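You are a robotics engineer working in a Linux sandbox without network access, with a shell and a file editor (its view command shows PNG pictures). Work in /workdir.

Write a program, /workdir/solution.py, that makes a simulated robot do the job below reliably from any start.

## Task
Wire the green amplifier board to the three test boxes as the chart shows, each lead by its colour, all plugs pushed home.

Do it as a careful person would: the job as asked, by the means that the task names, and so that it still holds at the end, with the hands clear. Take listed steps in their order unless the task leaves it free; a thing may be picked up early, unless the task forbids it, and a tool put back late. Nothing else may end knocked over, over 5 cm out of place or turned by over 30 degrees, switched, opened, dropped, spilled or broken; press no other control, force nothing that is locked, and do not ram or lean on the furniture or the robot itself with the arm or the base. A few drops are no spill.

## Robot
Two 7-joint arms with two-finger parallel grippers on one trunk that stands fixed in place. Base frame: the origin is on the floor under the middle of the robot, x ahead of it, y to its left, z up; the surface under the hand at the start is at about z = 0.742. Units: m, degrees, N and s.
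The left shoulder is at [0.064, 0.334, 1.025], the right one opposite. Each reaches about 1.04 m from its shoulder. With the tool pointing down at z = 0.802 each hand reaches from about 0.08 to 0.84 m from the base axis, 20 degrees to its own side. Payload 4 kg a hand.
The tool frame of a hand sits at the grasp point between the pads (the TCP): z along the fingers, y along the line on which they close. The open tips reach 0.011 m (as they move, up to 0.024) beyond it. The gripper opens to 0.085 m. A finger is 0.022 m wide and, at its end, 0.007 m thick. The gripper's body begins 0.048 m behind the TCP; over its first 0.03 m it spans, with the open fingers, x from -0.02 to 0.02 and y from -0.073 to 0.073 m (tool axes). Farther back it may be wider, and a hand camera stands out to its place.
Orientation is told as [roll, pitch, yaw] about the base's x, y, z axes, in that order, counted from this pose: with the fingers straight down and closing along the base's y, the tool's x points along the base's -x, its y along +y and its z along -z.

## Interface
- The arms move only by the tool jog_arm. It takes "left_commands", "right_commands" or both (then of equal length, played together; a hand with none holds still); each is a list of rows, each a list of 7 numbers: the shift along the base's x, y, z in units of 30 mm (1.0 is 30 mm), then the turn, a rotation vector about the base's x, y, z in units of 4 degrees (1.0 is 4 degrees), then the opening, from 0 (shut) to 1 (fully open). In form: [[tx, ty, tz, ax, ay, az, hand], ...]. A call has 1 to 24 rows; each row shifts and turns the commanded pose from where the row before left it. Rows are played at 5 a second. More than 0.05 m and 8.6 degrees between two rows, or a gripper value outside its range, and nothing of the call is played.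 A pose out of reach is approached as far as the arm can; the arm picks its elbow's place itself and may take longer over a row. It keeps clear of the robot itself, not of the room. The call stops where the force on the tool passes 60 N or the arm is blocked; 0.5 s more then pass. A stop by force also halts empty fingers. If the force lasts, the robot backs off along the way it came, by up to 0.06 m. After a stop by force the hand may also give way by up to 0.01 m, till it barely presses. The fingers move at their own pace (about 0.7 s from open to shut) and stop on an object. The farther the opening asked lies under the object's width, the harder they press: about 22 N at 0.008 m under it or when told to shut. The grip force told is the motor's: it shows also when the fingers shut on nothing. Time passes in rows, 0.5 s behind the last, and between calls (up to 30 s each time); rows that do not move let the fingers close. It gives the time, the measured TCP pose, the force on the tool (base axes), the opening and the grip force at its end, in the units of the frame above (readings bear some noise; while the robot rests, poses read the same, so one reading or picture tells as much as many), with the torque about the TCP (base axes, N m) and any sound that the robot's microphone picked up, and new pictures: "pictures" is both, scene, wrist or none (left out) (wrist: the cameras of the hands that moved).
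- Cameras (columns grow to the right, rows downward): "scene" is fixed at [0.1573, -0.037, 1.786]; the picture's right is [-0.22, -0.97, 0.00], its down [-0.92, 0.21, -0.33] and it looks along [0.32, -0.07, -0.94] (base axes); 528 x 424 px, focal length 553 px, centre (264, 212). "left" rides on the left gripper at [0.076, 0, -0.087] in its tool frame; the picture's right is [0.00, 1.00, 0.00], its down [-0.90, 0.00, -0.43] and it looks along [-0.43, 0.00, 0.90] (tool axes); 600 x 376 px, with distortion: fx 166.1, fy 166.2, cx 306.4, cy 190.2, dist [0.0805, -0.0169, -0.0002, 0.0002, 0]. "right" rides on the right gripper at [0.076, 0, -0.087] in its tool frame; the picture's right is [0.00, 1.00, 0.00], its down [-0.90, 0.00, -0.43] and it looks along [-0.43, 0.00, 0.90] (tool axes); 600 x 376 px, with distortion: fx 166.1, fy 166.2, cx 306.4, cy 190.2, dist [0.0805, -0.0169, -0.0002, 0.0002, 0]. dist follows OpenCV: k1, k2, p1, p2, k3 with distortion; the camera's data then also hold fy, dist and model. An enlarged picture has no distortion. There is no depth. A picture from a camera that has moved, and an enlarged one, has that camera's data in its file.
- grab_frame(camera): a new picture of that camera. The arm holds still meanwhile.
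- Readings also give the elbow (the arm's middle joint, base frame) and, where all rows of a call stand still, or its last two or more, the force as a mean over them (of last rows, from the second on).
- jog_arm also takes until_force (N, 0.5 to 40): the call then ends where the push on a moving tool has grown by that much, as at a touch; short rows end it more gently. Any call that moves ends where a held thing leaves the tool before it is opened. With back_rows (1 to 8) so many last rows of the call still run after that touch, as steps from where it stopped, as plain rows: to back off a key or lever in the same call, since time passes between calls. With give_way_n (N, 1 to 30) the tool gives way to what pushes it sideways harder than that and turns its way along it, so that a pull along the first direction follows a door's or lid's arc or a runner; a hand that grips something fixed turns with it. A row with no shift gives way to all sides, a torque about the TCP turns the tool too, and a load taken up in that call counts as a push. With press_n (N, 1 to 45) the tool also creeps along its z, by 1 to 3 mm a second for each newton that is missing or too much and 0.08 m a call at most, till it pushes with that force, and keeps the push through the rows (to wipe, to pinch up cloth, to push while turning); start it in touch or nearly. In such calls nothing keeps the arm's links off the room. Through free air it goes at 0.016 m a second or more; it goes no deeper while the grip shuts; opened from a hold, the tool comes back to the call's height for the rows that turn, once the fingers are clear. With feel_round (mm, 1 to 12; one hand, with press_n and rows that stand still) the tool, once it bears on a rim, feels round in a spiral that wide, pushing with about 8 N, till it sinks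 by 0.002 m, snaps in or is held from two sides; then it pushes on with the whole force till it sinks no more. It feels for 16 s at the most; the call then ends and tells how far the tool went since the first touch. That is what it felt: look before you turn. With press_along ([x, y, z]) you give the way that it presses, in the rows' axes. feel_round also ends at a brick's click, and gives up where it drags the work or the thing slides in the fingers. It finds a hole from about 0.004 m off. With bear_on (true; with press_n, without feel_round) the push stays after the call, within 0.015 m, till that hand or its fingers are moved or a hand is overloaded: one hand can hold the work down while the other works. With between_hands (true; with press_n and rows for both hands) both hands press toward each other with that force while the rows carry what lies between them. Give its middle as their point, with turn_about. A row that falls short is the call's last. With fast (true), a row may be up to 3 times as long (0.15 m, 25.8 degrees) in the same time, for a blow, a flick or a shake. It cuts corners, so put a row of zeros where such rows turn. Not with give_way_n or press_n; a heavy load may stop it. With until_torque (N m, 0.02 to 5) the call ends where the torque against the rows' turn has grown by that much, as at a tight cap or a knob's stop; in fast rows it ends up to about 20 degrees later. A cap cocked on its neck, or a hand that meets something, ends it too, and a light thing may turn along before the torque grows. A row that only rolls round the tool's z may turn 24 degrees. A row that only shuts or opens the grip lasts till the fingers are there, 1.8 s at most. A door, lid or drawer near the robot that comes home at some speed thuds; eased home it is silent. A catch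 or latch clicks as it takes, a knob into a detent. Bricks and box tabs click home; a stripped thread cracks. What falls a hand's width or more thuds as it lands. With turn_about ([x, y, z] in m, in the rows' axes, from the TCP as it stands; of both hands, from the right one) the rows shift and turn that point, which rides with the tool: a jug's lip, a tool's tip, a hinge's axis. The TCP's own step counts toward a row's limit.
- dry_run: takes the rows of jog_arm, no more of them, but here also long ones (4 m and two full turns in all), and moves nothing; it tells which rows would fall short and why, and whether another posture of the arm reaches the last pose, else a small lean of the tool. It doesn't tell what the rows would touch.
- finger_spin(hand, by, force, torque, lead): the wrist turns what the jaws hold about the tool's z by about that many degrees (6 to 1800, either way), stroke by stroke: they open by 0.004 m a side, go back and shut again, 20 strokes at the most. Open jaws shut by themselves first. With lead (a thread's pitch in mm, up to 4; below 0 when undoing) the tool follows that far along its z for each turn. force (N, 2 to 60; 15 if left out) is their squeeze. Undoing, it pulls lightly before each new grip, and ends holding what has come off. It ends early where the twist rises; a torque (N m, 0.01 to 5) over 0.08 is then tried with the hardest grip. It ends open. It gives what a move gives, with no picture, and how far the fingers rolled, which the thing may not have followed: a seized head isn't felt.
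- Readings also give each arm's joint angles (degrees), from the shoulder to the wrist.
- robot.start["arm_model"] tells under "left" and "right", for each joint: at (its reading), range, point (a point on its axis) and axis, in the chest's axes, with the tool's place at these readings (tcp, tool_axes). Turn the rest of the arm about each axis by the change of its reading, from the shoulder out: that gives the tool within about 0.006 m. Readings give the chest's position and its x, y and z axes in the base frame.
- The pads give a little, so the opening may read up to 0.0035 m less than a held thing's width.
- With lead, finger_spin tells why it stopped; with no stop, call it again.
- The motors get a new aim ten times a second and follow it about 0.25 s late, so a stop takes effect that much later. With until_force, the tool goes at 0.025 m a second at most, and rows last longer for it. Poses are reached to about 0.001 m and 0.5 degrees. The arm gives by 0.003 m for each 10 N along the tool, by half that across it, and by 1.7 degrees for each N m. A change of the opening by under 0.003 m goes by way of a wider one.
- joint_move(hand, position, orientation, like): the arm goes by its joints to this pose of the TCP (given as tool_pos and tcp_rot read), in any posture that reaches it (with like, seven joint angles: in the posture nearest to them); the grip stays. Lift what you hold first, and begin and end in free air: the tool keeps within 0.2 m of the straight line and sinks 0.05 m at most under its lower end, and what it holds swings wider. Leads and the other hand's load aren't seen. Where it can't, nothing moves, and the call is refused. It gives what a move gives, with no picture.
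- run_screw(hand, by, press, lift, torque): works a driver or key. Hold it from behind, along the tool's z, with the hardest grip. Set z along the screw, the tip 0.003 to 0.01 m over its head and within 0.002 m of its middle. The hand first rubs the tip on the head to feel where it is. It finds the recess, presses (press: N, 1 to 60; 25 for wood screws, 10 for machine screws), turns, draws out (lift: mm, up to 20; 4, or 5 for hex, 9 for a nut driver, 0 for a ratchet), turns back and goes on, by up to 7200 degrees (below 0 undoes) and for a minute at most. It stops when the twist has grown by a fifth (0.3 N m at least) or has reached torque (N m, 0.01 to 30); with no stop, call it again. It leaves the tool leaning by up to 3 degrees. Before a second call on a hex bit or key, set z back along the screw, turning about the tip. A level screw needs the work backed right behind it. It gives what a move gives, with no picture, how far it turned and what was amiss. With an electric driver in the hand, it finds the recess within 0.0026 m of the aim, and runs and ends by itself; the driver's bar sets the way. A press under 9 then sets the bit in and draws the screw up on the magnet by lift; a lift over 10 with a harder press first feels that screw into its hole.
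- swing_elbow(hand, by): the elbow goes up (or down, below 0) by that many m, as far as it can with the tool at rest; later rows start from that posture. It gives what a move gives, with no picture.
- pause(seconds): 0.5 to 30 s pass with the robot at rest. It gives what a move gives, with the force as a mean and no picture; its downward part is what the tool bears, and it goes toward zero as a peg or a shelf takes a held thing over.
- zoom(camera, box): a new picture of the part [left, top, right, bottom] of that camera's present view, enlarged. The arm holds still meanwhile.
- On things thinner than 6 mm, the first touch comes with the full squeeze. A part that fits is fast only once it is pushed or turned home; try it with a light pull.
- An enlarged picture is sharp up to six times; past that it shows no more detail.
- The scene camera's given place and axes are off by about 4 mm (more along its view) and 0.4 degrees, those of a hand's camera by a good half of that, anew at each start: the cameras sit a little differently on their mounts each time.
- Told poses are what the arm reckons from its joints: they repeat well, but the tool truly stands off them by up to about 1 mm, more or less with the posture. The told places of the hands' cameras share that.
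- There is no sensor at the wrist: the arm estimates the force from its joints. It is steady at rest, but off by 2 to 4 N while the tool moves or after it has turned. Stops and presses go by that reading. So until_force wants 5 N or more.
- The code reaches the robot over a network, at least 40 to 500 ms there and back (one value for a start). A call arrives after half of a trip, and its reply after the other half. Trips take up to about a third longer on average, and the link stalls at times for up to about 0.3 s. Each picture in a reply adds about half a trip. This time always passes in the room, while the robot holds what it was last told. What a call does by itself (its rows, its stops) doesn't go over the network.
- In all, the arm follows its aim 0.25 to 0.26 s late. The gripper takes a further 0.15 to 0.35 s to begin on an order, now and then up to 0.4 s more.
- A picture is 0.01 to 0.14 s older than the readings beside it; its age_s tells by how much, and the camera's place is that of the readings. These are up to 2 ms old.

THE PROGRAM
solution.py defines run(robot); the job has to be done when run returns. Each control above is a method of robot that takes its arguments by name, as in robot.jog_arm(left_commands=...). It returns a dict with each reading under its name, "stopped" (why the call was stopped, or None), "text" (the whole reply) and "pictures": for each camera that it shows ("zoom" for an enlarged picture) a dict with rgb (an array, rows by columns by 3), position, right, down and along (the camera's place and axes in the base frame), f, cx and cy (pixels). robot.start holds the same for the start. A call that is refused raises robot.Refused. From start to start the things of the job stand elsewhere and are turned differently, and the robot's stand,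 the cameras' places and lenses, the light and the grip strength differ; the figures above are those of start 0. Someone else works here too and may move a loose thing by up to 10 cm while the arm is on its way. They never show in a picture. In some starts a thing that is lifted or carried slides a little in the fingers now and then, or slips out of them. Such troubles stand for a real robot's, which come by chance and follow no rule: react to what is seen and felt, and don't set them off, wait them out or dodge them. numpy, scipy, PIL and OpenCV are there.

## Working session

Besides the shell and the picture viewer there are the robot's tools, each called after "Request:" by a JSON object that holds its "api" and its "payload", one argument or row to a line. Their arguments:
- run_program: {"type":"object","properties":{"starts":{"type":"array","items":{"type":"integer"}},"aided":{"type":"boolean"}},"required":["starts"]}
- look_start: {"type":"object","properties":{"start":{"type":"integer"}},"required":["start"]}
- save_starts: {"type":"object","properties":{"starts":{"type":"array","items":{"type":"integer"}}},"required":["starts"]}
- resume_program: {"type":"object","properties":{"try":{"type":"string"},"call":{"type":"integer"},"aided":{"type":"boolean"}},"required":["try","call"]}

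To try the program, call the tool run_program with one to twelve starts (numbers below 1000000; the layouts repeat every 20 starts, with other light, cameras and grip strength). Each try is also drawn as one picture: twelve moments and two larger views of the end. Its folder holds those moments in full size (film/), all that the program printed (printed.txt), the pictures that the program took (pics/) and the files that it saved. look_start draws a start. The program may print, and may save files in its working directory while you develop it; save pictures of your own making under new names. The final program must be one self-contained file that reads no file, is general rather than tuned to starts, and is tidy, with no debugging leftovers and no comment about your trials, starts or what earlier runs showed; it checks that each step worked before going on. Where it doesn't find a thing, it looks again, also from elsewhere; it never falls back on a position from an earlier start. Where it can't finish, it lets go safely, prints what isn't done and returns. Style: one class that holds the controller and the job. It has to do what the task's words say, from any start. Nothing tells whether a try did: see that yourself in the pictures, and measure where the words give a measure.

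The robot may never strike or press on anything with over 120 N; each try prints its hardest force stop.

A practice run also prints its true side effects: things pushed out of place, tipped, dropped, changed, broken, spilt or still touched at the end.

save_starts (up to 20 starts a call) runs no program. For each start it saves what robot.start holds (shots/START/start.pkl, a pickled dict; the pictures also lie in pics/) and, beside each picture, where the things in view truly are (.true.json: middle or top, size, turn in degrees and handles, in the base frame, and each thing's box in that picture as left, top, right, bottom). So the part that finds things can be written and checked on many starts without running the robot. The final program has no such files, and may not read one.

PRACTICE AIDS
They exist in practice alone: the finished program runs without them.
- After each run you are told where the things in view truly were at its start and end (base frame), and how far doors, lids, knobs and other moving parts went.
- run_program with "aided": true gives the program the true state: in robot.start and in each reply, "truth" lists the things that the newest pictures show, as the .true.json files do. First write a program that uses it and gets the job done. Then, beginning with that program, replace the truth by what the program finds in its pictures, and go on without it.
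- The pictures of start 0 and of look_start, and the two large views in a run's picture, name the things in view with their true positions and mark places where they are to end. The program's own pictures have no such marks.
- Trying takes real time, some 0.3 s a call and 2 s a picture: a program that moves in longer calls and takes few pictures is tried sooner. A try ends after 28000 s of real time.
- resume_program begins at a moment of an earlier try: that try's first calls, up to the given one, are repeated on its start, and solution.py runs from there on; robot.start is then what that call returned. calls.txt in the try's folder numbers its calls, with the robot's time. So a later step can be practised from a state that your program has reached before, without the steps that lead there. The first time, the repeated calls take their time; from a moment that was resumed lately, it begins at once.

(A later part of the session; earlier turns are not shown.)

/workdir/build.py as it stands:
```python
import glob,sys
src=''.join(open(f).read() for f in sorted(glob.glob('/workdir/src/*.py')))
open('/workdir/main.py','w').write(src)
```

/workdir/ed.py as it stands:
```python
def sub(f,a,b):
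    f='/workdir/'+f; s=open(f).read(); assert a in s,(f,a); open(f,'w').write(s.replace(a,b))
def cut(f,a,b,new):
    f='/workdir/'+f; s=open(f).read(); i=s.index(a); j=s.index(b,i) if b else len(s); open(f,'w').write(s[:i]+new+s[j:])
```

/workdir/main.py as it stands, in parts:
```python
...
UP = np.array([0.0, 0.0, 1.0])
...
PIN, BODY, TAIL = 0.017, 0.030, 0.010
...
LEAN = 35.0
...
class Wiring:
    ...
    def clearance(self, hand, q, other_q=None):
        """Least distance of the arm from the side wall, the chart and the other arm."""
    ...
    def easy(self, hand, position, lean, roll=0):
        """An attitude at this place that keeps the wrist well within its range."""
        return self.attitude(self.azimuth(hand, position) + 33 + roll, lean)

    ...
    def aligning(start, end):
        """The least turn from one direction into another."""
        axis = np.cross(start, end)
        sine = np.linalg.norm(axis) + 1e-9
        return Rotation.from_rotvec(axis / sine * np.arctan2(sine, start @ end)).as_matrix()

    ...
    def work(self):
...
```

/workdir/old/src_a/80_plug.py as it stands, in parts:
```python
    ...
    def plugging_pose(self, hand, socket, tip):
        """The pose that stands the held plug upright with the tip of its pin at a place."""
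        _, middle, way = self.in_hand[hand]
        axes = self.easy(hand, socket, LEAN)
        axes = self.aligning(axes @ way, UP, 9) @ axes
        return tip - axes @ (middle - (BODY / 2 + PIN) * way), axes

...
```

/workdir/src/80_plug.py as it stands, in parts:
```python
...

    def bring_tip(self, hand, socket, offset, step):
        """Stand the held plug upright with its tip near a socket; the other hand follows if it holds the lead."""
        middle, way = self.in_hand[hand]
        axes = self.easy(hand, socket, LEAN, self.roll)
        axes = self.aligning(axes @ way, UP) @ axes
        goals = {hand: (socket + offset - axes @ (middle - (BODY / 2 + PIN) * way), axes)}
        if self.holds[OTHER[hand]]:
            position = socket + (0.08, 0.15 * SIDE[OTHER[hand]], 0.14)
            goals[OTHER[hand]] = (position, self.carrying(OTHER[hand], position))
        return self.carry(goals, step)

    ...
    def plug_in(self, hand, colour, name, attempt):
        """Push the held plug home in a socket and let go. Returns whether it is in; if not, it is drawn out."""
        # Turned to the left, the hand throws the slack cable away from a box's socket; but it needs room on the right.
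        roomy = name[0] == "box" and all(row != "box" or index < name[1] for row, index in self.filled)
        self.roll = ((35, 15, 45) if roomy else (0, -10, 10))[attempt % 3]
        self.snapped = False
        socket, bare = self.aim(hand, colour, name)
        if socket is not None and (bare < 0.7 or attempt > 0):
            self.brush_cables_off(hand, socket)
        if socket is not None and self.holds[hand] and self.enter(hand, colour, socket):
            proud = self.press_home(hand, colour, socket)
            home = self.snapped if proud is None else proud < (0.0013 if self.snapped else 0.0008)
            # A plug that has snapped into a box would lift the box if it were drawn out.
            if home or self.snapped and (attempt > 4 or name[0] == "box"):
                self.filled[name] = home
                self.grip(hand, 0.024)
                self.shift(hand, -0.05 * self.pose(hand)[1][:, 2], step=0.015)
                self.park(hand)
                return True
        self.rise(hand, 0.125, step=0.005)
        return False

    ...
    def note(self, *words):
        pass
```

```bash
cd /workdir; cat t_kin.py; cat dev.py; cat f.sh; cat solution.py
```

```text
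from dev import *
import json,glob
from t_lie import truth
FAIL=float(os.environ.get('FAIL',0))
class Kin:
    """kinematic stand-in for the robot"""
    class Refused(Exception): pass
    def __init__(s,n):
        s.start=pickle.load(open(f'/workdir/shots/{n}/start.pkl','rb')); s.m=Wiring(s); s.q={h:s.m.joints(h) for h in HANDS}; s.t=0; s.gaps={h:0.085 for h in HANDS}; s.worst={}; s.w=None; s.jm=0
    def reply(s):
        r={'stopped':None,'clock':round(s.t,1),'text':''}
        for h in HANDS:
            p,R=s.m.forward(h,s.q[h])[:2]
            r.update({h+'_tool_pos':p.round(4).tolist(),h+'_tcp_rot':Rotation.from_matrix(R@FINGERS_DOWN).as_euler('xyz',degrees=True).round(1).tolist(),h+'_joint angles':np.degrees(s.q[h]).tolist(),h+'_finger_gap':s.gaps[h],h+'_contact_force':[0,0,0],h+'_elbow':s.m.forward(h,s.q[h])[2][3]})
        return r
    def check(s):
        import inspect
        where='/'.join([f.function for f in inspect.stack(0) if f.function not in('check','jog_arm','joint_move','call','jog','shift','swing','travel','<module>','work','wire','sim','carry','grip','next_step','steps')][:2])
        for h in HANDS:
            c=s.w.clearance(h,s.q[h],s.q[OTHER[h]]); sl=s.w.slack(h,s.q[h])
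            for k,v in(('clear',c),('slack '+h,sl),('j6 '+h,abs(s.q[h][5]))):
                if v<s.worst.get((where,k),(9,))[0]: s.worst[where,k]=(v,s.w.colour,np.degrees(s.q[h]).round().astype(int).tolist())
    def jog_arm(s,**a):
        rows={h:a[h+'_commands'] for h in HANDS if h+'_commands' in a}; P={h:list(s.m.forward(h,s.q[h])[:2]) for h in rows}
        for i in range(len(list(rows.values())[0])):
            for h in rows:
                r=np.array(rows[h][i],float); P[h][0]=P[h][0]+r[:3]*0.03; P[h][1]=Rotation.from_rotvec(r[3:6]*4,degrees=True).as_matrix()@P[h][1]
                q=s.m.inverse(h,s.q[h],*P[h])
                if q is None: s.worst['UNREACH',h]=(-1,s.w.colour,P[h][0])
                else: s.q[h]=q
                s.gaps[h]=max(0.012,r[6]*0.085) if r[6]>0 or s.w.holds[h] or s.w.random.random()>FAIL else 0
            s.t+=0.2
            if i%2==0: s.check()
        s.t+=0.9; return s.reply()
    def joint_move(s,hand,position,orientation,like):
        q0=s.q[hand]; q1=np.radians(like); s.t+=1.5+np.abs(q1-q0).max()*2.6; s.jm+=1
        for q in np.linspace(q0,q1,8): s.q[hand]=q; s.check()
        return s.reply()
    def swing_elbow(s,hand,by):
        q=s.q[hand]; P=s.m.forward(hand,q)[:2]
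        for _ in range(150):
            n=np.linalg.svd(s.m.forward(hand,q)[3])[2][-1]; z=s.m.forward(hand,q)[2][3][2]
            c=[s.m.inverse(hand,q+sg*0.04*n,*P) for sg in(1,-1)]; c=[x for x in c if x is not None and s.m.slack(hand,x)>0.05]
            if not c: print('   elbow stuck',np.degrees(q).round(),P[0].round(3),s.w.holds); break
            b=max(c,key=lambda x:s.m.forward(hand,x)[2][3][2])
            if s.m.forward(hand,b)[2][3][2]<=z+2e-5: break
            q=b
        s.q[hand]=q; s.jm+=100; s.t+=2; return s.reply()
    def pause(s,seconds): s.t+=seconds; return s.reply()
class W(Dev):
    verbose=False; colour=''
    def look(s,hand,c,reach): s.robot.t+=0.5; return dict(position=s.camera(hand)['position'],hand=hand)
    def locate_station(s):
        s.station=(np.r_[s.B,0.777],np.eye(3)); s.wall_y=s.B[1]-0.403; return s.travel('left',(0.52,-0.05,1.0),s.attitude(0,12))
    def rings_in_view(s,p): return {}
    def survey(s):
        super().survey()
        for i in range(6):
            s.sockets['board',i]=s.from_station(0,(2.5-i)*PITCH,0.777); s.sockets['box',i]=s.from_station(0.07,(1-i//2)*0.092+(0.5-i%2)*PITCH,0.797)
        return True
    def wiring_in_view(s,p): return [('red',1,0),('yellow',0,2),('black',4,1),('green',2,3),('blue',3,4),('white',5,5)]
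    def note(s,*a):
        if a[0]=='STEP' and not a[3] and not FAIL: print('   FAIL',*a)
        if a[0]=='hold' and (a[1]>1 or os.environ.get('V')): print('   hold',s.colour,*a[1:])
        if a[0]=='take' and a[2]>3: print('   take',*a[1:],s.way.round(2),s.holds)
    def press_home(s,hand,c,socket): s.shift(hand,socket-0.017*UP-s.tip(hand)); s.snapped=True; return 0.003*(s.random.random()<float(os.environ.get('PROUD',0)))
    def force(s,h): return np.array([0,0,20.*(sys._getframe(1).f_code.co_name=='hold_down')])
    def level(s,p): return 0.0
    def lying_plugs(s,p,colour,c,reach,propped=False):
        s.colour=colour
        return [pl for pl in s.P[colour] if (np.abs(pl.middle-c)[:2]<np.array(reach)+0.02).all()]
    def likeness(s,*a): return None
    def sample(s,p,pts,im=None): return np.zeros(pts.shape[:2]),None
    def hanging_guesses(s,*a): return []
    def triangulate_plug(s,*a): return Plug(0.5 if s.random.random()>FAIL*3 else 0,s.hang,s.way)
    def find_hanging(s,hand,colour):
        s.hang=s.meeting_place()+s.random.uniform(-1,1,3)*0.025; a=s.random.uniform(0,6.3); s.way=s.unit(np.r_[0.5*np.cos(a),0.5*np.sin(a),1]+(0.3*s.unit(s.pose(OTHER[hand])[1][:,2]*[1,1,0]) if s.holds[OTHER[hand]]=='upright' else 0)); r=super().find_hanging(hand,colour)
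        if r is None: print('no hang',hand,colour)
        return r
    def fit_plug(s,p,colour,g,*a): return g._replace(score=0.6)
    def find_ring(s,p,c,r): return c,0.9
    def travel(s,*a,**k):
        r=super().travel(*a,**k)
        if not r: print('travel failed',s.colour,a[0],a[1],sys._getframe(1).f_code.co_name)
        return r
BOARD={0:(.45,-.17),1:(.6,-.12),2:(.45,-.07),3:(.6,-.17),5:(.55,-.07),7:(.55,-.17),8:(.45,-.17),9:(.55,-.07),12:(.55,-.17),13:(.55,-.07),14:(.65,-.07),17:(.6,-.07),18:(.65,-.07),19:(.55,-.07)}
def sim(n):
    k=Kin(n); w=W(k); k.w=w; w.random=np.random.default_rng(n+int(os.environ.get('SEED',0))); w.B=np.array(BOARD[n])
    if os.path.exists(f'runs/010_start{n}/station.pk'): w.B=L(f'runs/010_start{n}/station.pk')[0][:2]
    w.P={c:[] for c in COLOURS}
    for t in truth(n):
        y=(t['yaw']-90)%360; y=-40 if 60<y<300 else y; y=np.radians(y)
        w.P[t['name'].split()[0]].append(Plug(0.5,np.array(t['centre']),np.array([np.cos(y),np.sin(y),0])))
    y=np.radians(np.random.default_rng(n).uniform(-35,35) if n!=2 else -2)
    w.P['white']=[Plug(0.5,np.r_[w.B+([-0.03,-0.32] if n!=2 else [0.02,-0.351]),0.747],np.array([np.cos(y),np.sin(y),0]))]
    t0=time.time(); w.work()
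    print('==',n,w.B,'t',round(k.t),'joint moves',k.jm,'last',w.colour,w.holds,f'cpu {time.time()-t0:.0f}')
    for (where,kind),v in k.worst.items():
        if where and v[0]<(0.004 if kind=='clear' else 0.1 if 'slack' in kind else 0.1): print('   ',where,kind,round(v[0],3),*v[1:])
if __name__=='__main__':
    for n in sys.argv[1:]: sim(int(n))
import sys,pickle,time,os; sys.path.insert(0,'/workdir')
from main import *
np.set_printoptions(precision=4,suppress=True,linewidth=170)
import builtins
_log=None
def log(*a):
    global _log
    if _log is None: _log=open('log.txt','a') if '/runs/' in os.getcwd() or not os.getcwd().startswith('/workdir') else sys.stdout
    builtins.print(*a,file=_log,flush=True)
class Dev(Wiring):
    verbose=True
    def __init__(s,robot): super().__init__(robot); s.n=0; s.tag=''; s.ncall=0
    def call(s,control,**a):
        r=super().call(control,**a)
        if str(r.get('stopped')).startswith('refused'): log('REFUSED',control,r['stopped']); return r
        s.ncall+=1
        if control in('zoom','grab_frame'):
            for k,p in r['pictures'].items():
                p=s.remounted(p,s.mount.get(a['camera'],np.zeros(6))); p['state']={k:v for k,v in s.state.items() if k not in('pictures','arm_model','text')}; p['cam']=a['camera']
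                s.n+=1; name=f'p{s.n:03d}_{s.tag}'; p['call']=s.ncall
                pickle.dump(p,open(name+'.pkl','wb')); cv2.imwrite(name+'.png',p['rgb'][...,::-1])
                if s.verbose: log(f'  [{s.ncall}] pic',name,a['camera'])
        elif s.verbose or r['stopped']:
            hs=[h for h in HANDS if h+'_commands' in a or a.get('hand')==h]
            for h in hs: log(f'  [{s.ncall}] t{r["clock"]}',control,h[0],r[h+'_tool_pos'],r[h+'_tcp_rot'],'F',r[h+'_contact_force'],'gap',r[h+'_finger_gap'],'q',[round(x) for x in r[h+'_joint angles']],'STOP '+r['stopped'] if r['stopped'] else '')
        return r
    def truth(s,name): return [t for t in s.state.get('truth',[]) if t['name']==name]
    def scene(s,c=None,rad=0.15,tag='scene'):
        s.tag=tag
        if c is None: return s.call('grab_frame',camera='scene')
        sc=s.start['pictures']['scene']; u=s.project(sc,c); h=rad*sc['f']/np.linalg.norm(c-sc['position'])
        return s.call('zoom',camera='scene',box=[int(max(0,u[0]-h*1.25)),int(max(0,u[1]-h)),int(min(528,u[0]+h*1.25)),int(min(424,u[1]+h))])
class Fake:
    class Refused(Exception): pass
    def __init__(s,n): s.start=pickle.load(open(f'/workdir/shots/{n}/start.pkl','rb'))
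def L(f): return pickle.load(open(f,'rb'))
def up(p,k=1):
    return p
def draw(w,p,pl,im=None,c=(0,255,255),gripped=False):
    if im is None: im=np.ascontiguousarray(p['rgb'][...,::-1])
    side=w.unit(np.cross(pl.way,p['position']-pl.middle)); F=np.stack([pl.way,side,np.cross(side,pl.way)])
    for a,b in w.project(p,pl.middle+w.outline(gripped)@F): cv2.line(im,tuple((a*16).astype(int)),tuple((b*16).astype(int)),c,1,cv2.LINE_AA,4)
    return im
def fmt(x):
    if isinstance(x,Plug): return f'Plug({x.score:.2f},{np.round(x.middle,4)},{np.round(x.way,3)})'
    if isinstance(x,float): return f'{x:.4f}'
    if isinstance(x,(list,tuple)): return '['+' '.join(fmt(y) for y in x)+']'
    return str(x)
class Run(Dev):
    colour=''
    def note(s,*a): log('NOTE',f'[{s.ncall}]',*[fmt(x) for x in a])
    def call(s,control,**a):
        r=super().call(control,**a)
        if r.get('heard'): log('   HEARD',r['heard'])
        s.dump()
        return r
    def look(s,hand,c,reach):
        s.tag=s.colour[:3]+'_'+sys._getframe(1).f_code.co_name; p=super().look(hand,c,reach)
        T=[t for t in s.truth(s.colour+' plug')]
        if T: log('      truth',[(t['centre'],t.get('tilt'),t.get('yaw')) for t in T])
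        return p
    def wire(s,colour,*a):
        s.colour=colour; r=super().wire(colour,*a); print(colour,r,s.state['clock'],end='; '); return r
    def jog(s,goals,*a,**k):
        r=super().jog(goals,*a,**k)
        if not r and 'until_force' not in k and not s.state['stopped']: log('   SHORT',{h:goals[h][0]-s.pose(h)[0] for h in goals},[l for l in s.state['text'].split(chr(10)) if not l.startswith(('left_','right_','clock','chest'))])
        return r
    def dump(s):
        pickle.dump({k:v for k,v in s.__dict__.items() if k not in('robot','state','overview','start','chain')},open(f'state{s.ncall:04d}.pk','wb'))
        if s.ncall==1: pickle.dump(s.start,open('start.pk','wb'))
def traced(name):
    def f(s,*a,**k):
        if name in('pick','take_hanging','let_hang','plug_in','unplug','lay_down'): log('>>',name,fmt([x for x in a if not isinstance(x,dict)]),f'[{s.ncall}]')
        t0=time.process_time(); r=getattr(Dev,name)(s,*a,**k); log('<<',name,fmt(r),f'cpu {time.process_time()-t0:.1f}'); return r
    setattr(Run,name,f)
for n in('pick','take_hanging','let_hang','plug_in','unplug','lay_down','find_hanging','spot_lead'): traced(n)

def resume(robot,name,call,cls=None):  # call: number of the state file
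    import glob
    d='/workdir/runs/'+name; n=int(name.split('start')[1])
    f=Fake(n%20)
    if os.path.exists(d+'/start.pk'): f.start=L(d+'/start.pk')
    w=(cls or Run)(f); w.robot=robot
    st=L(max(x for x in glob.glob(d+'/state*.pk') if int(x[-7:-3])<=call))
    w.__dict__.update(st); w.ncall=call; w.state.update({k:v for k,v in robot.start.items()})
    return w
def P(run,t):
    import glob,json
    z=[l.split() for l in open(f'/workdir/runs/{run}/calls.txt')]; z=[l for l in z if l[3] in('zoom','grab_frame')]
    fs=sorted(glob.glob(f'/workdir/runs/{run}/pics/*zoom*.png'),key=lambda f:int(f.split('/')[-1].split('_')[0]))
    f=[f for f,q in zip(fs,z) if float(q[1])>=t][0]
    p={k:np.array(v) if isinstance(v,list) else v for k,v in json.load(open(f[:-3]+'json')).items()}; p['rgb']=cv2.imread(f)[...,::-1].copy(); return p
f () 
{ 
    awk -v a="$2" -v b="$3" 'match($0,/\[[0-9]+\]/){n=substr($0,RSTART+1,RLENGTH-2)+0} n>=a&&n<=b{print}' runs/$1/log.txt | sed 's/; the commanded pose.*//; s/ q \[[^]]*\]//; s/stopped in row//' | cut -c1-${4:-200}
}
import sys; sys.path.insert(0,'/workdir')
from dev import *
def run(robot):
    w=resume(robot,'020_start2',38); w.colour='red'
    goals={h:w.beside(h,'left') for h in HANDS}
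    c=np.array([0.55,0.11,1.0])
    def pics(tag):
        w.scene(c,0.16,tag)
        w.tag=tag+'L'; w.call('grab_frame',camera='left')
        w.tag=tag+'R'; w.call('grab_frame',camera='right')
    pics('s0')
    ps={h:w.between(w.pose(h),goals[h],3) for h in HANDS}
    for i in range(3):
        w.jog({h:ps[h][i] for h in HANDS},0.02,until_force=15)
        pics(f's{i+1}')
```

```bash
cd /workdir; cat src/25_places.py src/30_camera.py src/40_survey.py src/45_chart.py src/50_plugs.py
```

```text
    def azimuth(self, hand, position):
        """The direction from the hand's shoulder to a place, degrees."""
        offset = position - self.chain[hand]["points"][1]
        return np.degrees(np.arctan2(offset[1], offset[0]))

    def easy(self, hand, position, lean, roll=0):
        """An attitude at this place that keeps the wrist well within its range."""
        return self.attitude(self.azimuth(hand, position) + 33 + roll, lean)

    def park(self, hand):
        """Raise a hand to its own side, out of the other's way."""
        position = np.array([0.46, 0.38, 1.1] if hand == "left" else [0.44, self.wall_y + 0.16, 1.17])
        if np.linalg.norm(self.pose(hand)[0] - position) < 0.01:
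            return True
        self.rise(hand, 0.19)
        return self.travel(hand, position, self.easy(hand, position, 15))

    # ------------------------------------------------------------------ cameras

    @staticmethod
    def project(picture, points):
        """Pixels of base-frame points."""
        offset = np.asarray(points) - picture["position"]
        depth = np.maximum(offset @ picture["along"], 1e-3)
        x, y = offset @ picture["right"] / depth, offset @ picture["down"] / depth
        if picture.get("dist") is not None:
            square = np.minimum(x * x + y * y, 4.0)
            scale = 1 + picture["dist"][0] * square + picture["dist"][1] * square ** 2
            x, y = x * scale, y * scale
        return np.stack([x * picture["f"] + picture["cx"], y * picture["f"] + picture["cy"]], axis=-1)

    def sample(self, picture, points, image=None):
        """What the picture shows at base-frame points (rows x columns x 3), and where it shows anything."""
        pixels = self.project(picture, points).astype(np.float32)
        height, width = picture["rgb"].shape[:2]
        inside = ((pixels >= 0) & (pixels <= (width - 1, height - 1))).all(axis=-1)
        image = picture["rgb"].astype(np.float32) if image is None else image
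        return cv2.remap(image, pixels[..., 0], pixels[..., 1], cv2.INTER_LINEAR, None, cv2.BORDER_REPLICATE), inside

    def camera(self, hand):
        """The hand camera's data at the hand's present pose."""
        first = self.start["pictures"][hand]
        turn = Rotation.from_euler("xyz", self.start[hand + "_tcp_rot"], degrees=True)
        position, axes = self.pose(hand)
        turn = axes @ (turn.as_matrix() @ FINGERS_DOWN).T
        view = dict(first, position=position + turn @ (first["position"] - self.start[hand + "_tool_pos"]))
        view.update({name: turn @ first[name] for name in ("right", "down", "along")})
        return view

    @staticmethod
    def remounted(picture, error):
        """The picture with its camera shifted and turned by `error`, given in the camera's axes."""
        axes = np.array([picture["right"], picture["down"], picture["along"]]).T
        right, down, along = (axes @ cv2.Rodrigues(error[3:])[0]).T
        return dict(picture, position=picture["position"] + axes @ error[:3], right=right, down=down, along=along)

    def look(self, hand, centre, reach):
        """An enlarged picture of the space within `reach` (m, along x, y, z) of the centre."""
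        corners = centre + np.array(np.meshgrid(*[[-1, 1]] * 3)).reshape(3, -1).T * reach
        view = self.camera(hand)
        pixels = self.project(view, corners)
        size = np.array(view["rgb"].shape[1::-1])
        low, high = np.clip(pixels.min(axis=0), 0, size), np.clip(pixels.max(axis=0), 0, size)
        half = size * np.clip(((high - low) / size).max(), 1 / 6, 0.75) / 2
        middle = np.clip((low + high) / 2, half, size - half)
        box = [int(round(value)) for value in (*(middle - half), *(middle + half))]
        return self.remounted(self.call("zoom", camera=hand, box=box)["pictures"]["zoom"], self.mount[hand])

    @staticmethod
    def grid(centre, half_x, half_y, cell):
        """Points of a level plane round the centre; rows run along x, columns along y."""
        xs = np.arange(-round(half_x / cell), round(half_x / cell) + 1) * cell
        ys = np.arange(-round(half_y / cell), round(half_y / cell) + 1) * cell
        x, y = np.meshgrid(xs, ys, indexing="ij")
        return np.asarray(centre) + np.stack([x, y, 0 * x], axis=-1)

    def to_station(self, points):
        """Base-frame points as (beyond the board's row of sockets, left of its middle)."""
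        origin, axes = self.station
        return (np.asarray(points) - origin) @ axes[:, :2]

    def from_station(self, beyond, left, z):
        origin, axes = self.station
        return np.r_[(origin + axes @ [beyond, left, 0])[:2], z]

    # ------------------------------------------------------------------ finding the sockets

    def find_board(self, picture):
        """Look for a row of six gold rings on green; returns (score, middle of the row, its turn)."""
        cell = 0.002
        points = self.grid((0.52, -0.08, TABLE_Z + BOARD_HEIGHT), 0.25, 0.36, cell)
        top, inside = self.sample(picture, points)
        red, green = np.log(top[..., 0] + 8), np.log(top[..., 1] + 8)
        disc = cv2.getStructuringElement(cv2.MORPH_ELLIPSE, (7, 7)).astype(np.float32)
        around = cv2.getStructuringElement(cv2.MORPH_ELLIPSE, (17, 17)).astype(np.float32)
        around[2:15, 2:15] *= 1 - cv2.getStructuringElement(cv2.MORPH_ELLIPSE, (13, 13))
        brighter = cv2.filter2D(red, -1, disc / disc.sum()) - cv2.filter2D(red, -1, around / around.sum())
        greener = cv2.filter2D(green - red, -1, around / around.sum())
        ring = np.clip(np.minimum(brighter, greener), 0, 0.6) * inside
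        best = (0.0, None, 0.0)
        for turn in np.radians(np.arange(-20, 20.1, 1.0)):
            way = np.array([np.cos(turn), -np.sin(turn)]) * PITCH / cell
            row = sum(cv2.warpAffine(ring, np.c_[np.eye(2), (i - 2.5) * way], ring.shape[::-1]) for i in range(6)) / 6
            peak = np.unravel_index(row.argmax(), row.shape)
            if row[peak] > best[0]:
                best = (row[peak], points[peak], turn)
        return best

    def ring_scores(self, picture, centre, reach, cell):
        """How well each point of a level patch fits the middle of a socket's ring and hole."""
        margin = round(0.011 / cell)
        points = self.grid(centre, reach[0] + margin * cell, reach[1] + margin * cell, cell)
        top, inside = self.sample(picture, points)
        top = cv2.GaussianBlur(np.sqrt(top), (0, 0), 0.0003 / cell)
        gx, gy = cv2.Sobel(top, cv2.CV_32F, 0, 1), cv2.Sobel(top, cv2.CV_32F, 1, 0)
        along, across = (gx * gx - gy * gy).sum(axis=2), 2 * (gx * gy).sum(axis=2)
        strength = (gx * gx + gy * gy).sum(axis=2) + (0.002 * 8 / 0.0003 * cell * 2) ** 2 * 150
        x, y = self.grid((0, 0, 0), margin * cell, margin * cell, cell).transpose(2, 0, 1)[:2]
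        radius, angle = np.hypot(x, y), np.arctan2(y, x)
        ring = 0.0085 if centre[2] < TABLE_Z + (BOARD_HEIGHT + BOX_HEIGHT) / 2 else 0.0080
        outer, inner = np.exp(-((radius - ring) / 0.0007) ** 2), np.exp(-((radius - 0.0025) / 0.0007) ** 2)
        weight = 0.6 * outer / outer.sum() + 0.4 * inner / inner.sum()
        score = (cv2.filter2D(along / strength * inside, -1, weight * np.cos(2 * angle))
                 + cv2.filter2D(across / strength * inside, -1, weight * np.sin(2 * angle)))
        return score[margin:-margin, margin:-margin], points[margin:-margin, margin:-margin]

    def find_ring(self, picture, centre, reach):
        """The middle of the socket within `reach` of the centre, at the centre's height, and its score."""
        score, points = self.ring_scores(picture, centre, (reach, reach), 0.0003)
        peak = np.maximum(score - 0.9 * score.max(), 0)
        if not peak.any():
            return centre, 0.0
        return (points * peak[..., None]).sum(axis=(0, 1)) / peak.sum(), float(score.max())

    def locate_station(self):
        """Find the board and with it the frame of the work place."""
        for x, y in ((0.52, -0.05), (0.45, 0.1), (0.5, -0.15), (0.6, 0.0)):
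            if not self.travel("left", (x, y, 1.0), self.attitude(0, 12)):
                continue
            score, middle, turn = self.find_board(self.look("left", np.array([x + 0.03, y - 0.05, 0.78]), (0.17, 0.2, 0)))
            if score > 0.35:
                self.station = (middle, Rotation.from_euler("z", turn).as_matrix())
                self.wall_y = middle[1] - 0.403
                return True
        return False

    def rings_in_view(self, picture):
        """The sockets that a picture shows, {(row, index): (point, score)}; the index counts from the left."""
        seen = {}
        for i in range(6):
            guess = self.from_station(0, (2.5 - i) * PITCH, TABLE_Z + BOARD_HEIGHT)
            seen["board", i] = self.find_ring(picture, guess, 0.012)
        for box in range(3):
            guess = self.from_station(0.072, (1 - box) * 0.095, TABLE_Z + BOX_HEIGHT)
            cell = 0.0006
            score, points = self.ring_scores(picture, guess, (0.03, 0.025 + PITCH / 2), cell)
            pair = cv2.dilate(score, np.ones((7, 3)))
            half = round(PITCH / 2 / cell)
            pair = pair[:, 2 * half:] + pair[:, :-2 * half]
            middle = points[:, half:-half][np.unravel_index(pair.argmax(), pair.shape)]
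            for side in range(2):
                seen["box", 2 * box + side] = self.find_ring(picture, middle + (0, (0.5 - side) * PITCH, 0), 0.006)
        return {name: point for name, (point, score) in seen.items() if score > 0.55}

    def survey(self):
        """Measure the twelve sockets from several sides, and with them how the hands' cameras sit on their mounts."""
        middle = self.from_station(0.035, 0, TABLE_Z + 0.045)
        sights = []
        for hand in HANDS:
            self.park(OTHER[hand])
            for roll, lean, ahead, height in ((33, LEAN, 0.0, 0.14), (33, 0, 0.03, 0.17), (115, 0, 0.05, 0.17),
                                              (200, 0, 0.04, 0.15), (60, 20, 0.01, 0.19)):
                axes = self.attitude(self.azimuth(hand, middle) + roll, lean)
                if self.travel(hand, middle + height * UP - ahead * self.unit(axes[:, 0] * (1, 1, 0)), axes):
                    picture = self.look(hand, middle, (0.05, 0.135, 0))
                    sights += [(hand, picture, *ring) for ring in self.rings_in_view(picture).items()]
        names = sorted({sight[2] for sight in sights})
        if len(names) < 12:
            return False
        first = np.array([np.median([sight[3] for sight in sights if sight[2] == name], axis=0) for name in names])
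        leeway = np.tile([0.0025] * 3 + [0.004] * 3, 2)

        def places(values):
            return first + np.c_[values[14:].reshape(12, 2), np.repeat(values[12:14], 6)]

        def misfits(values):
            points, errors = places(values), [values[:12] / leeway, values[12:14] / 0.001]
            for hand, picture, name, point in sights:
                view = self.remounted(picture, values[6 * HANDS.index(hand):][:6])
                pixels = self.project(view, points[names.index(name)]) - self.project(picture, point)
                errors.append(pixels * np.linalg.norm(point - picture["position"]) / picture["f"] / 0.0012)
            return np.concatenate(errors)

        values = least_squares(misfits, np.zeros(38), loss="soft_l1", x_scale=0.001, max_nfev=15).x
        self.note("calibration", values[:14] * 1000, len(sights), np.percentile(np.abs(misfits(values)[14:]) * 1.2, [50, 90, 100]))
        for hand, error in zip(HANDS, values[:12].reshape(2, 6)):
            self.mount[hand] = self.mount[hand] + error
        self.sockets = dict(zip(names, places(values)))
        return True

    # ------------------------------------------------------------------ reading the chart

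    def wiring_in_view(self, picture):
        """The leads that a picture of the chart shows, as (colour, board index, box index), or None."""
        green = cv2.morphologyEx((self.likeness(picture, "green") > 0.5).astype(np.uint8), cv2.MORPH_OPEN, np.ones((9, 9)))
        contours = cv2.findContours(green, cv2.RETR_EXTERNAL, cv2.CHAIN_APPROX_NONE)[0]
        for contour in sorted(contours, key=cv2.contourArea, reverse=True)[:2]:
            edge = contour[:, 0].astype(np.float32)
            corners = np.float32([edge[np.argmax(edge @ way)] for way in ((1, -1), (-1, -1), (-1, 1), (1, 1))])
            warp = cv2.getPerspectiveTransform(np.float32([(-0.5, 0), (0.5, 0), (0.5, 1), (-0.5, 1)]), corners)
            image = cv2.medianBlur(picture["rgb"], 3).astype(np.float32) + 6

            def tones(places):
                pixels = cv2.perspectiveTransform(np.float32([places]), warp)
                return np.log(cv2.remap(image, pixels, None, cv2.INTER_LINEAR, None, cv2.BORDER_REPLICATE)[0])

            paper = np.median(tones([(u, v) for u in (-0.54, 0.54) for v in (0.2, 0.5, 0.8)]), axis=0)

            def unlikeness(places):
                errors = (tones(places) - paper)[:, None] - np.log(CHART_INKS)
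                return np.linalg.norm(errors - 0.4 * errors.mean(axis=2, keepdims=True), axis=2)

            board = np.array([((i - 2.5) * 0.153, 0.78) for i in range(6)])
            boxes = np.array([((i // 2 - 1) * 0.368 + (i % 2 - 0.5) * 0.153, 1.42) for i in range(6)])
            ends = list(zip(*(linear_sum_assignment(unlikeness(dots).T)[1] for dots in (board, boxes))))
            drawn = [np.any([unlikeness(np.linspace(board[start], boxes[end], 30) + (aside, 0)).argmin(axis=1) == ink
                             for aside in (-0.008, -0.004, 0, 0.004, 0.008)], axis=0).mean()
                     for ink, (start, end) in enumerate(ends)]
            self.note("chart", drawn)
            if min(drawn) > 0.6:
                return [(colour, int(start), int(end)) for colour, (start, end) in zip(COLOURS, ends)]
        return None

    def read_chart(self):
        """Look at the chart that stands behind the boxes; returns its leads, or None."""
        self.park("right")
        for beyond, left, height, widen in ((0.08, 0.02, 0.3, 1), (0.05, 0.06, 0.33, 1.3), (0.06, -0.03, 0.27, 1.3), (0, 0, 0.33, 1.7)):
            if self.travel("left", self.from_station(beyond, left, TABLE_Z + height), self.attitude(0, LEAN)):
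                picture = self.look("left", self.from_station(0.315, 0, TABLE_Z + 0.1), widen * np.array([0.045, 0.2, 0.085]))
                leads = self.wiring_in_view(picture)
                if leads:
                    return leads
        return None

    # ------------------------------------------------------------------ finding plugs

    @staticmethod
    def unit(vectors):
        return vectors / np.linalg.norm(vectors, axis=-1, keepdims=True)

    @staticmethod
    def likeness(picture, colour):
        """For each pixel, from 0 to 1, how well it suits a lead of this colour."""
        image = np.log(cv2.GaussianBlur(picture["rgb"].astype(np.float32), (0, 0), 1.0) + 6)
        red, green, blue = image.transpose(2, 0, 1)
        brightest, darkest = image.max(axis=2), image.min(axis=2)
        light = brightest - np.percentile(brightest, 85)
        tint = brightest - darkest
        margin = {"red": (red - np.maximum(green, blue) - 0.45) / 0.25,
                  "yellow": (np.minimum(red, green) - blue - 0.45) / 0.3,
                  "green": (green - np.maximum(red, blue) - 0.18) / 0.17,
                  "blue": (blue - np.maximum(red, green) - 0.22) / 0.18,
                  "black": np.minimum((-light - 0.55) / 0.3, (0.55 - tint) / 0.2),
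                  "white": np.minimum((light + 0.9) / 0.3, (0.3 - tint) / 0.1)}[colour]
        return np.clip(margin, 0, 1)

    @staticmethod
    def gradients(image, blur):
        """Products xx, xy and yy of the colour gradient, scaled so that they don't depend on the blur."""
        smooth = cv2.GaussianBlur(np.sqrt(image.astype(np.float32)), (0, 0), blur)
        gx, gy = (cv2.Sobel(smooth, cv2.CV_32F, *order, scale=blur / 8) for order in ((1, 0), (0, 1)))
        return np.dstack([(gx * gx).sum(axis=2), (gx * gy).sum(axis=2), (gy * gy).sum(axis=2)])

    @staticmethod
    def outline(gripped=False):
        """Short strokes on a plug's outline, as (along the axis, to the side, toward the eye) from its middle."""
        tip, front, back = -BODY / 2 - PIN, -BODY / 2, BODY / 2
        around = np.radians(np.linspace(-65, 65, 17))
        arc = np.c_[0 * around, np.sin(around), np.cos(around)]
        lines = [(tip, 0, 0) + 0.0009 * arc[2::4], (front, 0, 0) + BODY_RADIUS * arc,
                 (back - 0.0004, 0, 0) + BODY_RADIUS * arc[::4]]
        flanks = (((tip + 0.0003, 0.001), (tip + 0.0025, PIN_RADIUS), 2),
                  ((tip + 0.003, PIN_RADIUS), (front - 0.005, PIN_RADIUS), 5),
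                  ((front + 0.001, BODY_RADIUS), (front + 0.007 if gripped else back - 0.001, BODY_RADIUS), 9),
                  ((back + 0.003, 0.00355), (back + TAIL, 0.0025), 6),
                  ((back + TAIL + 0.001, CABLE_RADIUS), (back + TAIL + 0.007, CABLE_RADIUS), 3))
        lines += [np.linspace((*start, 0), (*end, 0), count) * (1, side, 1)
                  for start, end, count in flanks for side in (-1, 1)]
        return np.concatenate([np.stack([line[:-1], line[1:]], axis=1) for line in lines])

    def plug_scores(self, picture, gradients, likeness, strokes, middles, ways, faint):
        """How well plugs at these poses fit a picture; edges count fully when they are well above `faint`."""
        side = self.unit(np.cross(ways, picture["position"] - middles))
        frames = np.stack([ways, side, np.cross(side, ways)], axis=1)
        ends = middles[:, None, None] + strokes @ frames[:, None]
        dx, dy = self.unit(np.diff(self.project(picture, ends), axis=2)[:, :, 0] + 1e-9).transpose(2, 0, 1)
        products, inside = self.sample(picture, ends.mean(axis=2), gradients)
        xx, xy, yy = products.transpose(2, 0, 1)
        across = np.sqrt(np.maximum(xx * dy * dy - 2 * xy * dx * dy + yy * dx * dx, 0))
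        along = np.sqrt(np.maximum(xx * dx * dx + 2 * xy * dx * dy + yy * dy * dy, 0))
        shape = (inside * (across - along) / (across + along + faint)).mean(axis=1)
        within = [(s, y, 0.005) for s in (-0.012, -0.004, 0.004, 0.011) for y in (-0.003, 0, 0.003)]
        within += [(s, 0, 0.002) for s in (0.019, 0.023, 0.028)]
        beside = [(s, y * sign, 0) for s, y in ((-0.022, 0.005), (-0.028, 0.005), (0.022, 0.006), (0.029, 0.005))
                  for sign in (-1, 1)]
        skin, backdrop = (self.sample(picture, middles[:, None] + np.array(spots) @ frames, likeness)[0].mean(axis=1)
                          for spots in (within, beside))
        return shape * skin * (1 - 0.25 * backdrop)

    def plug_rater(self, pictures, colour, near, blur, faint, gripped=False):
        """A function that scores poses (middles, ways) of a plug in each of the pictures."""
        strokes, views = self.outline(gripped), []
        for picture in pictures:
            scale = picture["f"] / np.linalg.norm(near - picture["position"])
            likeness = np.maximum(self.likeness(picture, colour), 0.6 * gripped)
            views.append((picture, self.gradients(picture["rgb"], max(1.0, blur * scale)), likeness))
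        return lambda middles, ways: np.array([self.plug_scores(*view, strokes, middles, ways, faint) for view in views])

    def fit_plug(self, pictures, colour, guess, shift, turn, gripped=False):
        """The pose near the guess that best fits all pictures. The rows of `shift` and `turn` span its leeway."""
        leeway = np.block([[np.array(shift), np.zeros((len(shift), 3))], [np.zeros((len(turn), 3)), np.array(turn)]])
        mean, spread = np.zeros(len(leeway)), np.eye(len(leeway))

        def poses(steps):
            values = np.r_[guess.middle, guess.way] + steps @ leeway
            return values[:, :3], self.unit(values[:, 3:])

        for blur, faint, rounds in ((0.0009, 0.6, 7), (0.0002, 1.5, 12)):
            rate = self.plug_rater(pictures, colour, guess.middle, blur, faint, gripped)
            for _ in range(rounds):
                steps = self.random.multivariate_normal(mean, spread, 300)
                best = steps[np.argsort(0.001 * (steps ** 2).sum(axis=1) - rate(*poses(steps)).mean(axis=0))[:30]]
                spread = 0.25 * spread + 0.75 * (best - mean).T @ (best - mean) / len(best)
                mean = best.mean(axis=0)
            spread = 2 * spread
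        middles, ways = poses(mean[None])
        score = self.plug_rater(pictures, colour, guess.middle, 0.0002, 0.25, gripped)(middles, ways).min()
        return Plug(score, middles[0], ways[0])

    def triangulate_plug(self, sights, colour, centre, reach):
        """The plug within `reach` of the centre that best fits two sights: (picture, rough poses in it)."""
        pictures = [picture for picture, _ in sights]
        rate = self.plug_rater(pictures, colour, centre, 0.0009, 0.6)
        depths, tips = (values.reshape(-1, 1) for values in
                        np.meshgrid(np.arange(-reach, reach, 0.002), np.radians(np.arange(-60, 61, 12))))
        rough = []
        for picture, guesses in sights:
            for guess in guesses:
                ray = self.unit(guess.middle - picture["position"])
                middles = guess.middle + ((centre - guess.middle) @ ray + depths) * ray
                ways = np.cos(tips) * self.unit(guess.way - (guess.way @ ray) * ray) + np.sin(tips) * ray
                scores = rate(middles, ways).min(axis=0)
                rough.append(Plug(scores.max(), middles[scores.argmax()], ways[scores.argmax()]))
        fits = [self.fit_plug(pictures, colour, guess, np.eye(3) * 0.002, np.eye(3) * 0.1)
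                for guess in self.distinct(rough, 0.004)[:2]]
        return max(fits, key=lambda fit: fit.score, default=Plug(0.0, centre, UP))

    @staticmethod
    def distinct(plugs, apart):
        """The plugs, best first, without those that lie close to a better one and point the same way."""
        kept = []
        for plug in sorted(plugs, key=lambda plug: -plug.score):
            if all(np.linalg.norm(plug.middle - known.middle) > apart or plug.way @ known.way < 0.9 for known in kept):
                kept.append(plug)
        return kept

    def scan_plugs(self, picture, colour, points, turns, count):
        """Rough poses of plugs that lie in a plane, given as a 1 mm grid, turned from its first axis by `turns`."""
        flat, inside = self.sample(picture, points)
        likeness = self.sample(picture, points, self.likeness(picture, colour))[0] * inside
        if likeness.sum() < 100:
            return []
        xx, xy, yy = self.gradients(flat, 1.0).transpose(2, 0, 1)
        edges = [cv2.GaussianBlur(part * inside / (xx + yy + 0.1), (0, 0), 0.6) for part in (yy - xx, 2 * xy)]
        strokes = self.outline()[..., :2] * 1000
        body = np.array([[s, y] for s in range(-12, 13) for y in range(-4, 5)])
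        scores = []
        for turn in turns:
            rotation = np.array([[np.cos(turn), np.sin(turn)], [-np.sin(turn), np.cos(turn)]])
            steps = np.diff(strokes @ rotation, axis=1)[:, 0]
            angles = 2 * np.arctan2(steps[:, 1], steps[:, 0])
            kernels = np.zeros((3, 71, 71), np.float32)
            for kernel, places, weights in zip(kernels, (strokes.mean(axis=1),) * 2 + (body,),
                                               (-np.cos(angles), -np.sin(angles), 1.0)):
                np.add.at(kernel, tuple(np.round(places @ rotation + 35).astype(int).T), weights / len(places))
            first, second, skin = (cv2.filter2D(image, -1, kernel) for image, kernel in zip(edges + [likeness], kernels))
            scores.append((first + second) * skin)
        score, best_turn = np.max(scores, axis=0), np.array(turns)[np.argmax(scores, axis=0)]
        peaks = np.argwhere((score == cv2.dilate(score, np.ones((11, 11)))) & (score > 0.12))
        axes = np.array([points[1, 0] - points[0, 0], points[0, 1] - points[0, 0]])
        ways = self.unit(np.dstack([np.cos(best_turn), np.sin(best_turn)]) @ axes)
        plugs = [Plug(score[i, j], points[i, j], ways[i, j]) for i, j in peaks]
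        return sorted(plugs, key=lambda plug: -plug.score)[:count]

    def fit_lying(self, pictures, colour, guess, propped):
        """Fit a plug that lies level at the guess's height or, if `propped`, may also be raised and tipped."""
        shift, turn = [*np.eye(3)[:2] * 0.002], [np.cross(UP, guess.way) * 0.08]
        if propped:
            shift, turn = shift + [0.007 * self.unit(guess.middle - pictures[0]["position"])], turn + [0.25 * UP]
        return self.fit_plug(pictures, colour, guess, shift, turn)

    def lying_plugs(self, picture, colour, centre, reach, propped=False):
        """The plugs of a colour that lie within `reach` (x, y) of the centre, at about its height; best first."""
        points = self.grid(centre, reach[0] + 0.03, reach[1] + 0.03, 0.001)
        plugs = [max((self.fit_lying([picture], colour, guess._replace(way=sign * guess.way), propped) for sign in (1, -1)),
                     key=lambda fit: fit.score)
                 for guess in self.scan_plugs(picture, colour, points, np.radians(np.arange(0, 360, 7.5)), 4)]
        return self.distinct([plug for plug in plugs if plug.score > 0.38], 0.009)

    def hanging_guesses(self, picture, colour, centre, reach):
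        """Rough poses of plugs that hang, pin down, within `reach` of the centre; they are right but for their depth."""
        ray = centre - picture["position"]
        side = self.unit(np.cross(UP, ray))
        up = self.unit(np.cross(ray, side))
        flat = self.grid((0, 0, 0), reach + 0.03, reach + 0.02, 0.001)
        guesses = []
        for scale in (0.86, 1.0, 1.16):
            for stretch in (1.03, 1.2, 1.55):
                points = picture["position"] + scale * (ray + flat[..., :1] * up / stretch + flat[..., 1:2] * side)
                guesses += self.scan_plugs(picture, colour, points, np.radians(np.arange(-72, 73, 8)), 2)
        distance = np.linalg.norm(ray)
        return self.distinct([guess._replace(middle=picture["position"] + distance * self.unit(guess.middle - picture["position"]))
                              for guess in guesses], 0.004)[:4]
```

```bash
cd /workdir; export OMP_NUM_THREADS=1; cat > e1.py <<'EOF'
from ed import *
sub('src/80_plug.py','''    def bring_tip(self, hand, socket, offset, step):
        """Stand the held plug upright with its tip near a socket; the other hand follows if it holds the lead."""
        middle, way = self.in_hand[hand]
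        axes = self.easy(hand, socket, LEAN, self.roll)
        axes = self.aligning(axes @ way, UP) @ axes
        goals = {hand: (socket + offset - axes @ (middle - (BODY / 2 + PIN) * way), axes)}
''','''    def plugging_pose(self, hand, tip):
        """The pose in which the held plug stands upright with its tip at this place."""
        middle, way = self.in_hand[hand]
        axes = self.easy(hand, tip, LEAN, self.roll)
        axes = self.aligning(axes @ way, UP) @ axes
        return tip - axes @ (middle - (BODY / 2 + PIN) * way), axes

    def choose_roll(self, hand, name, attempt):
        """Turned to the left, the hand throws the slack cable away from a box's socket; but it needs room on its right."""
        roomy = name[0] == "box" and all(row != "box" or index < name[1] for row, index in self.filled)
        for less in (0, 7, 14, 21, 28, 35):
            self.roll = ((35, 15, 45) if roomy else (0, -10, 10))[attempt % 3] - less
            position, axes = self.plugging_pose(hand, self.sockets[name])
            postures = self.postures(hand, position - 0.05 * axes[:, 2], axes)
            if not roomy or postures and self.clearance(hand, postures[0]) > 0.012:
                return

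    def bring_tip(self, hand, socket, offset, step):
        """Stand the held plug upright with its tip near a socket; the other hand follows if it holds the lead."""
        goals = {hand: self.plugging_pose(hand, socket + offset)}
''')
sub('src/80_plug.py','''        # Turned to the left, the hand throws the slack cable away from a box's socket; but it needs room on the right.
        roomy = name[0] == "box" and all(row != "box" or index < name[1] for row, index in self.filled)
        self.roll = ((35, 15, 45) if roomy else (0, -10, 10))[attempt % 3]
''','''        self.choose_roll(hand, name, attempt)
        self.note("roll", self.roll)
''')
EOF
PYTHONPATH=. python3 e1.py; python3 build.py; sed -i "s/        if a\[0\]=='take' and a\[2\]>3/        if a[0]=='roll' and a[1] not in(0,35): print('   roll',s.colour,a[1])\n&/" t_kin.py; timeout 560 python3 t_kin.py 1 5 17 2 2>&1 | cut -c1-170
```

```text
travel failed  left [ 0.6649 -0.1229  0.957 ] survey
travel failed  left [ 0.6466 -0.0714  0.957 ] survey
   roll white 14
   take (0, 60.0) 3.2127880515815974 [0.44 0.39 0.81] {'left': None, 'right': 'upright'}
All six leads are plugged in.
== 1 [ 0.6  -0.12] t 843 joint moves 1213 last black {'left': None, 'right': None} cpu 13
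   roll white 7
All six leads are plugged in.
== 5 [ 0.55 -0.07] t 821 joint moves 1911 last black {'left': None, 'right': None} cpu 10
    <genexpr>/take_hanging slack right 0.099 white [14, 30, -1, 34, -24, 111, -51]
travel failed  left [ 0.661  -0.0733  0.957 ] survey
   roll white 7
All six leads are plugged in.
== 17 [ 0.596 -0.072] t 813 joint moves 1412 last black {'left': None, 'right': None} cpu 11
   take (-20, 60.0) 4.311216033123636 [0.48 0.19 0.86] {'left': None, 'right': 'upright'}
All six leads are plugged in.
== 2 [ 0.45 -0.07] t 816 joint moves 1309 last black {'left': None, 'right': None} cpu 12
```

```bash
cd /workdir; cat > solution.py <<'EOF'
import sys; sys.path.insert(0,'/workdir')
from dev import *
class Cap(Exception): pass
class R(Run):
    def next_step(s,*a):
        if s.state['clock']>1750: raise Cap()
        return super().next_step(*a)
def run(robot):
    try: R(robot).work()
    except Cap: print('capped')
EOF
cp solution.py old/wrapper.py; cp -r src old/src022
```

```text
(no output)
```

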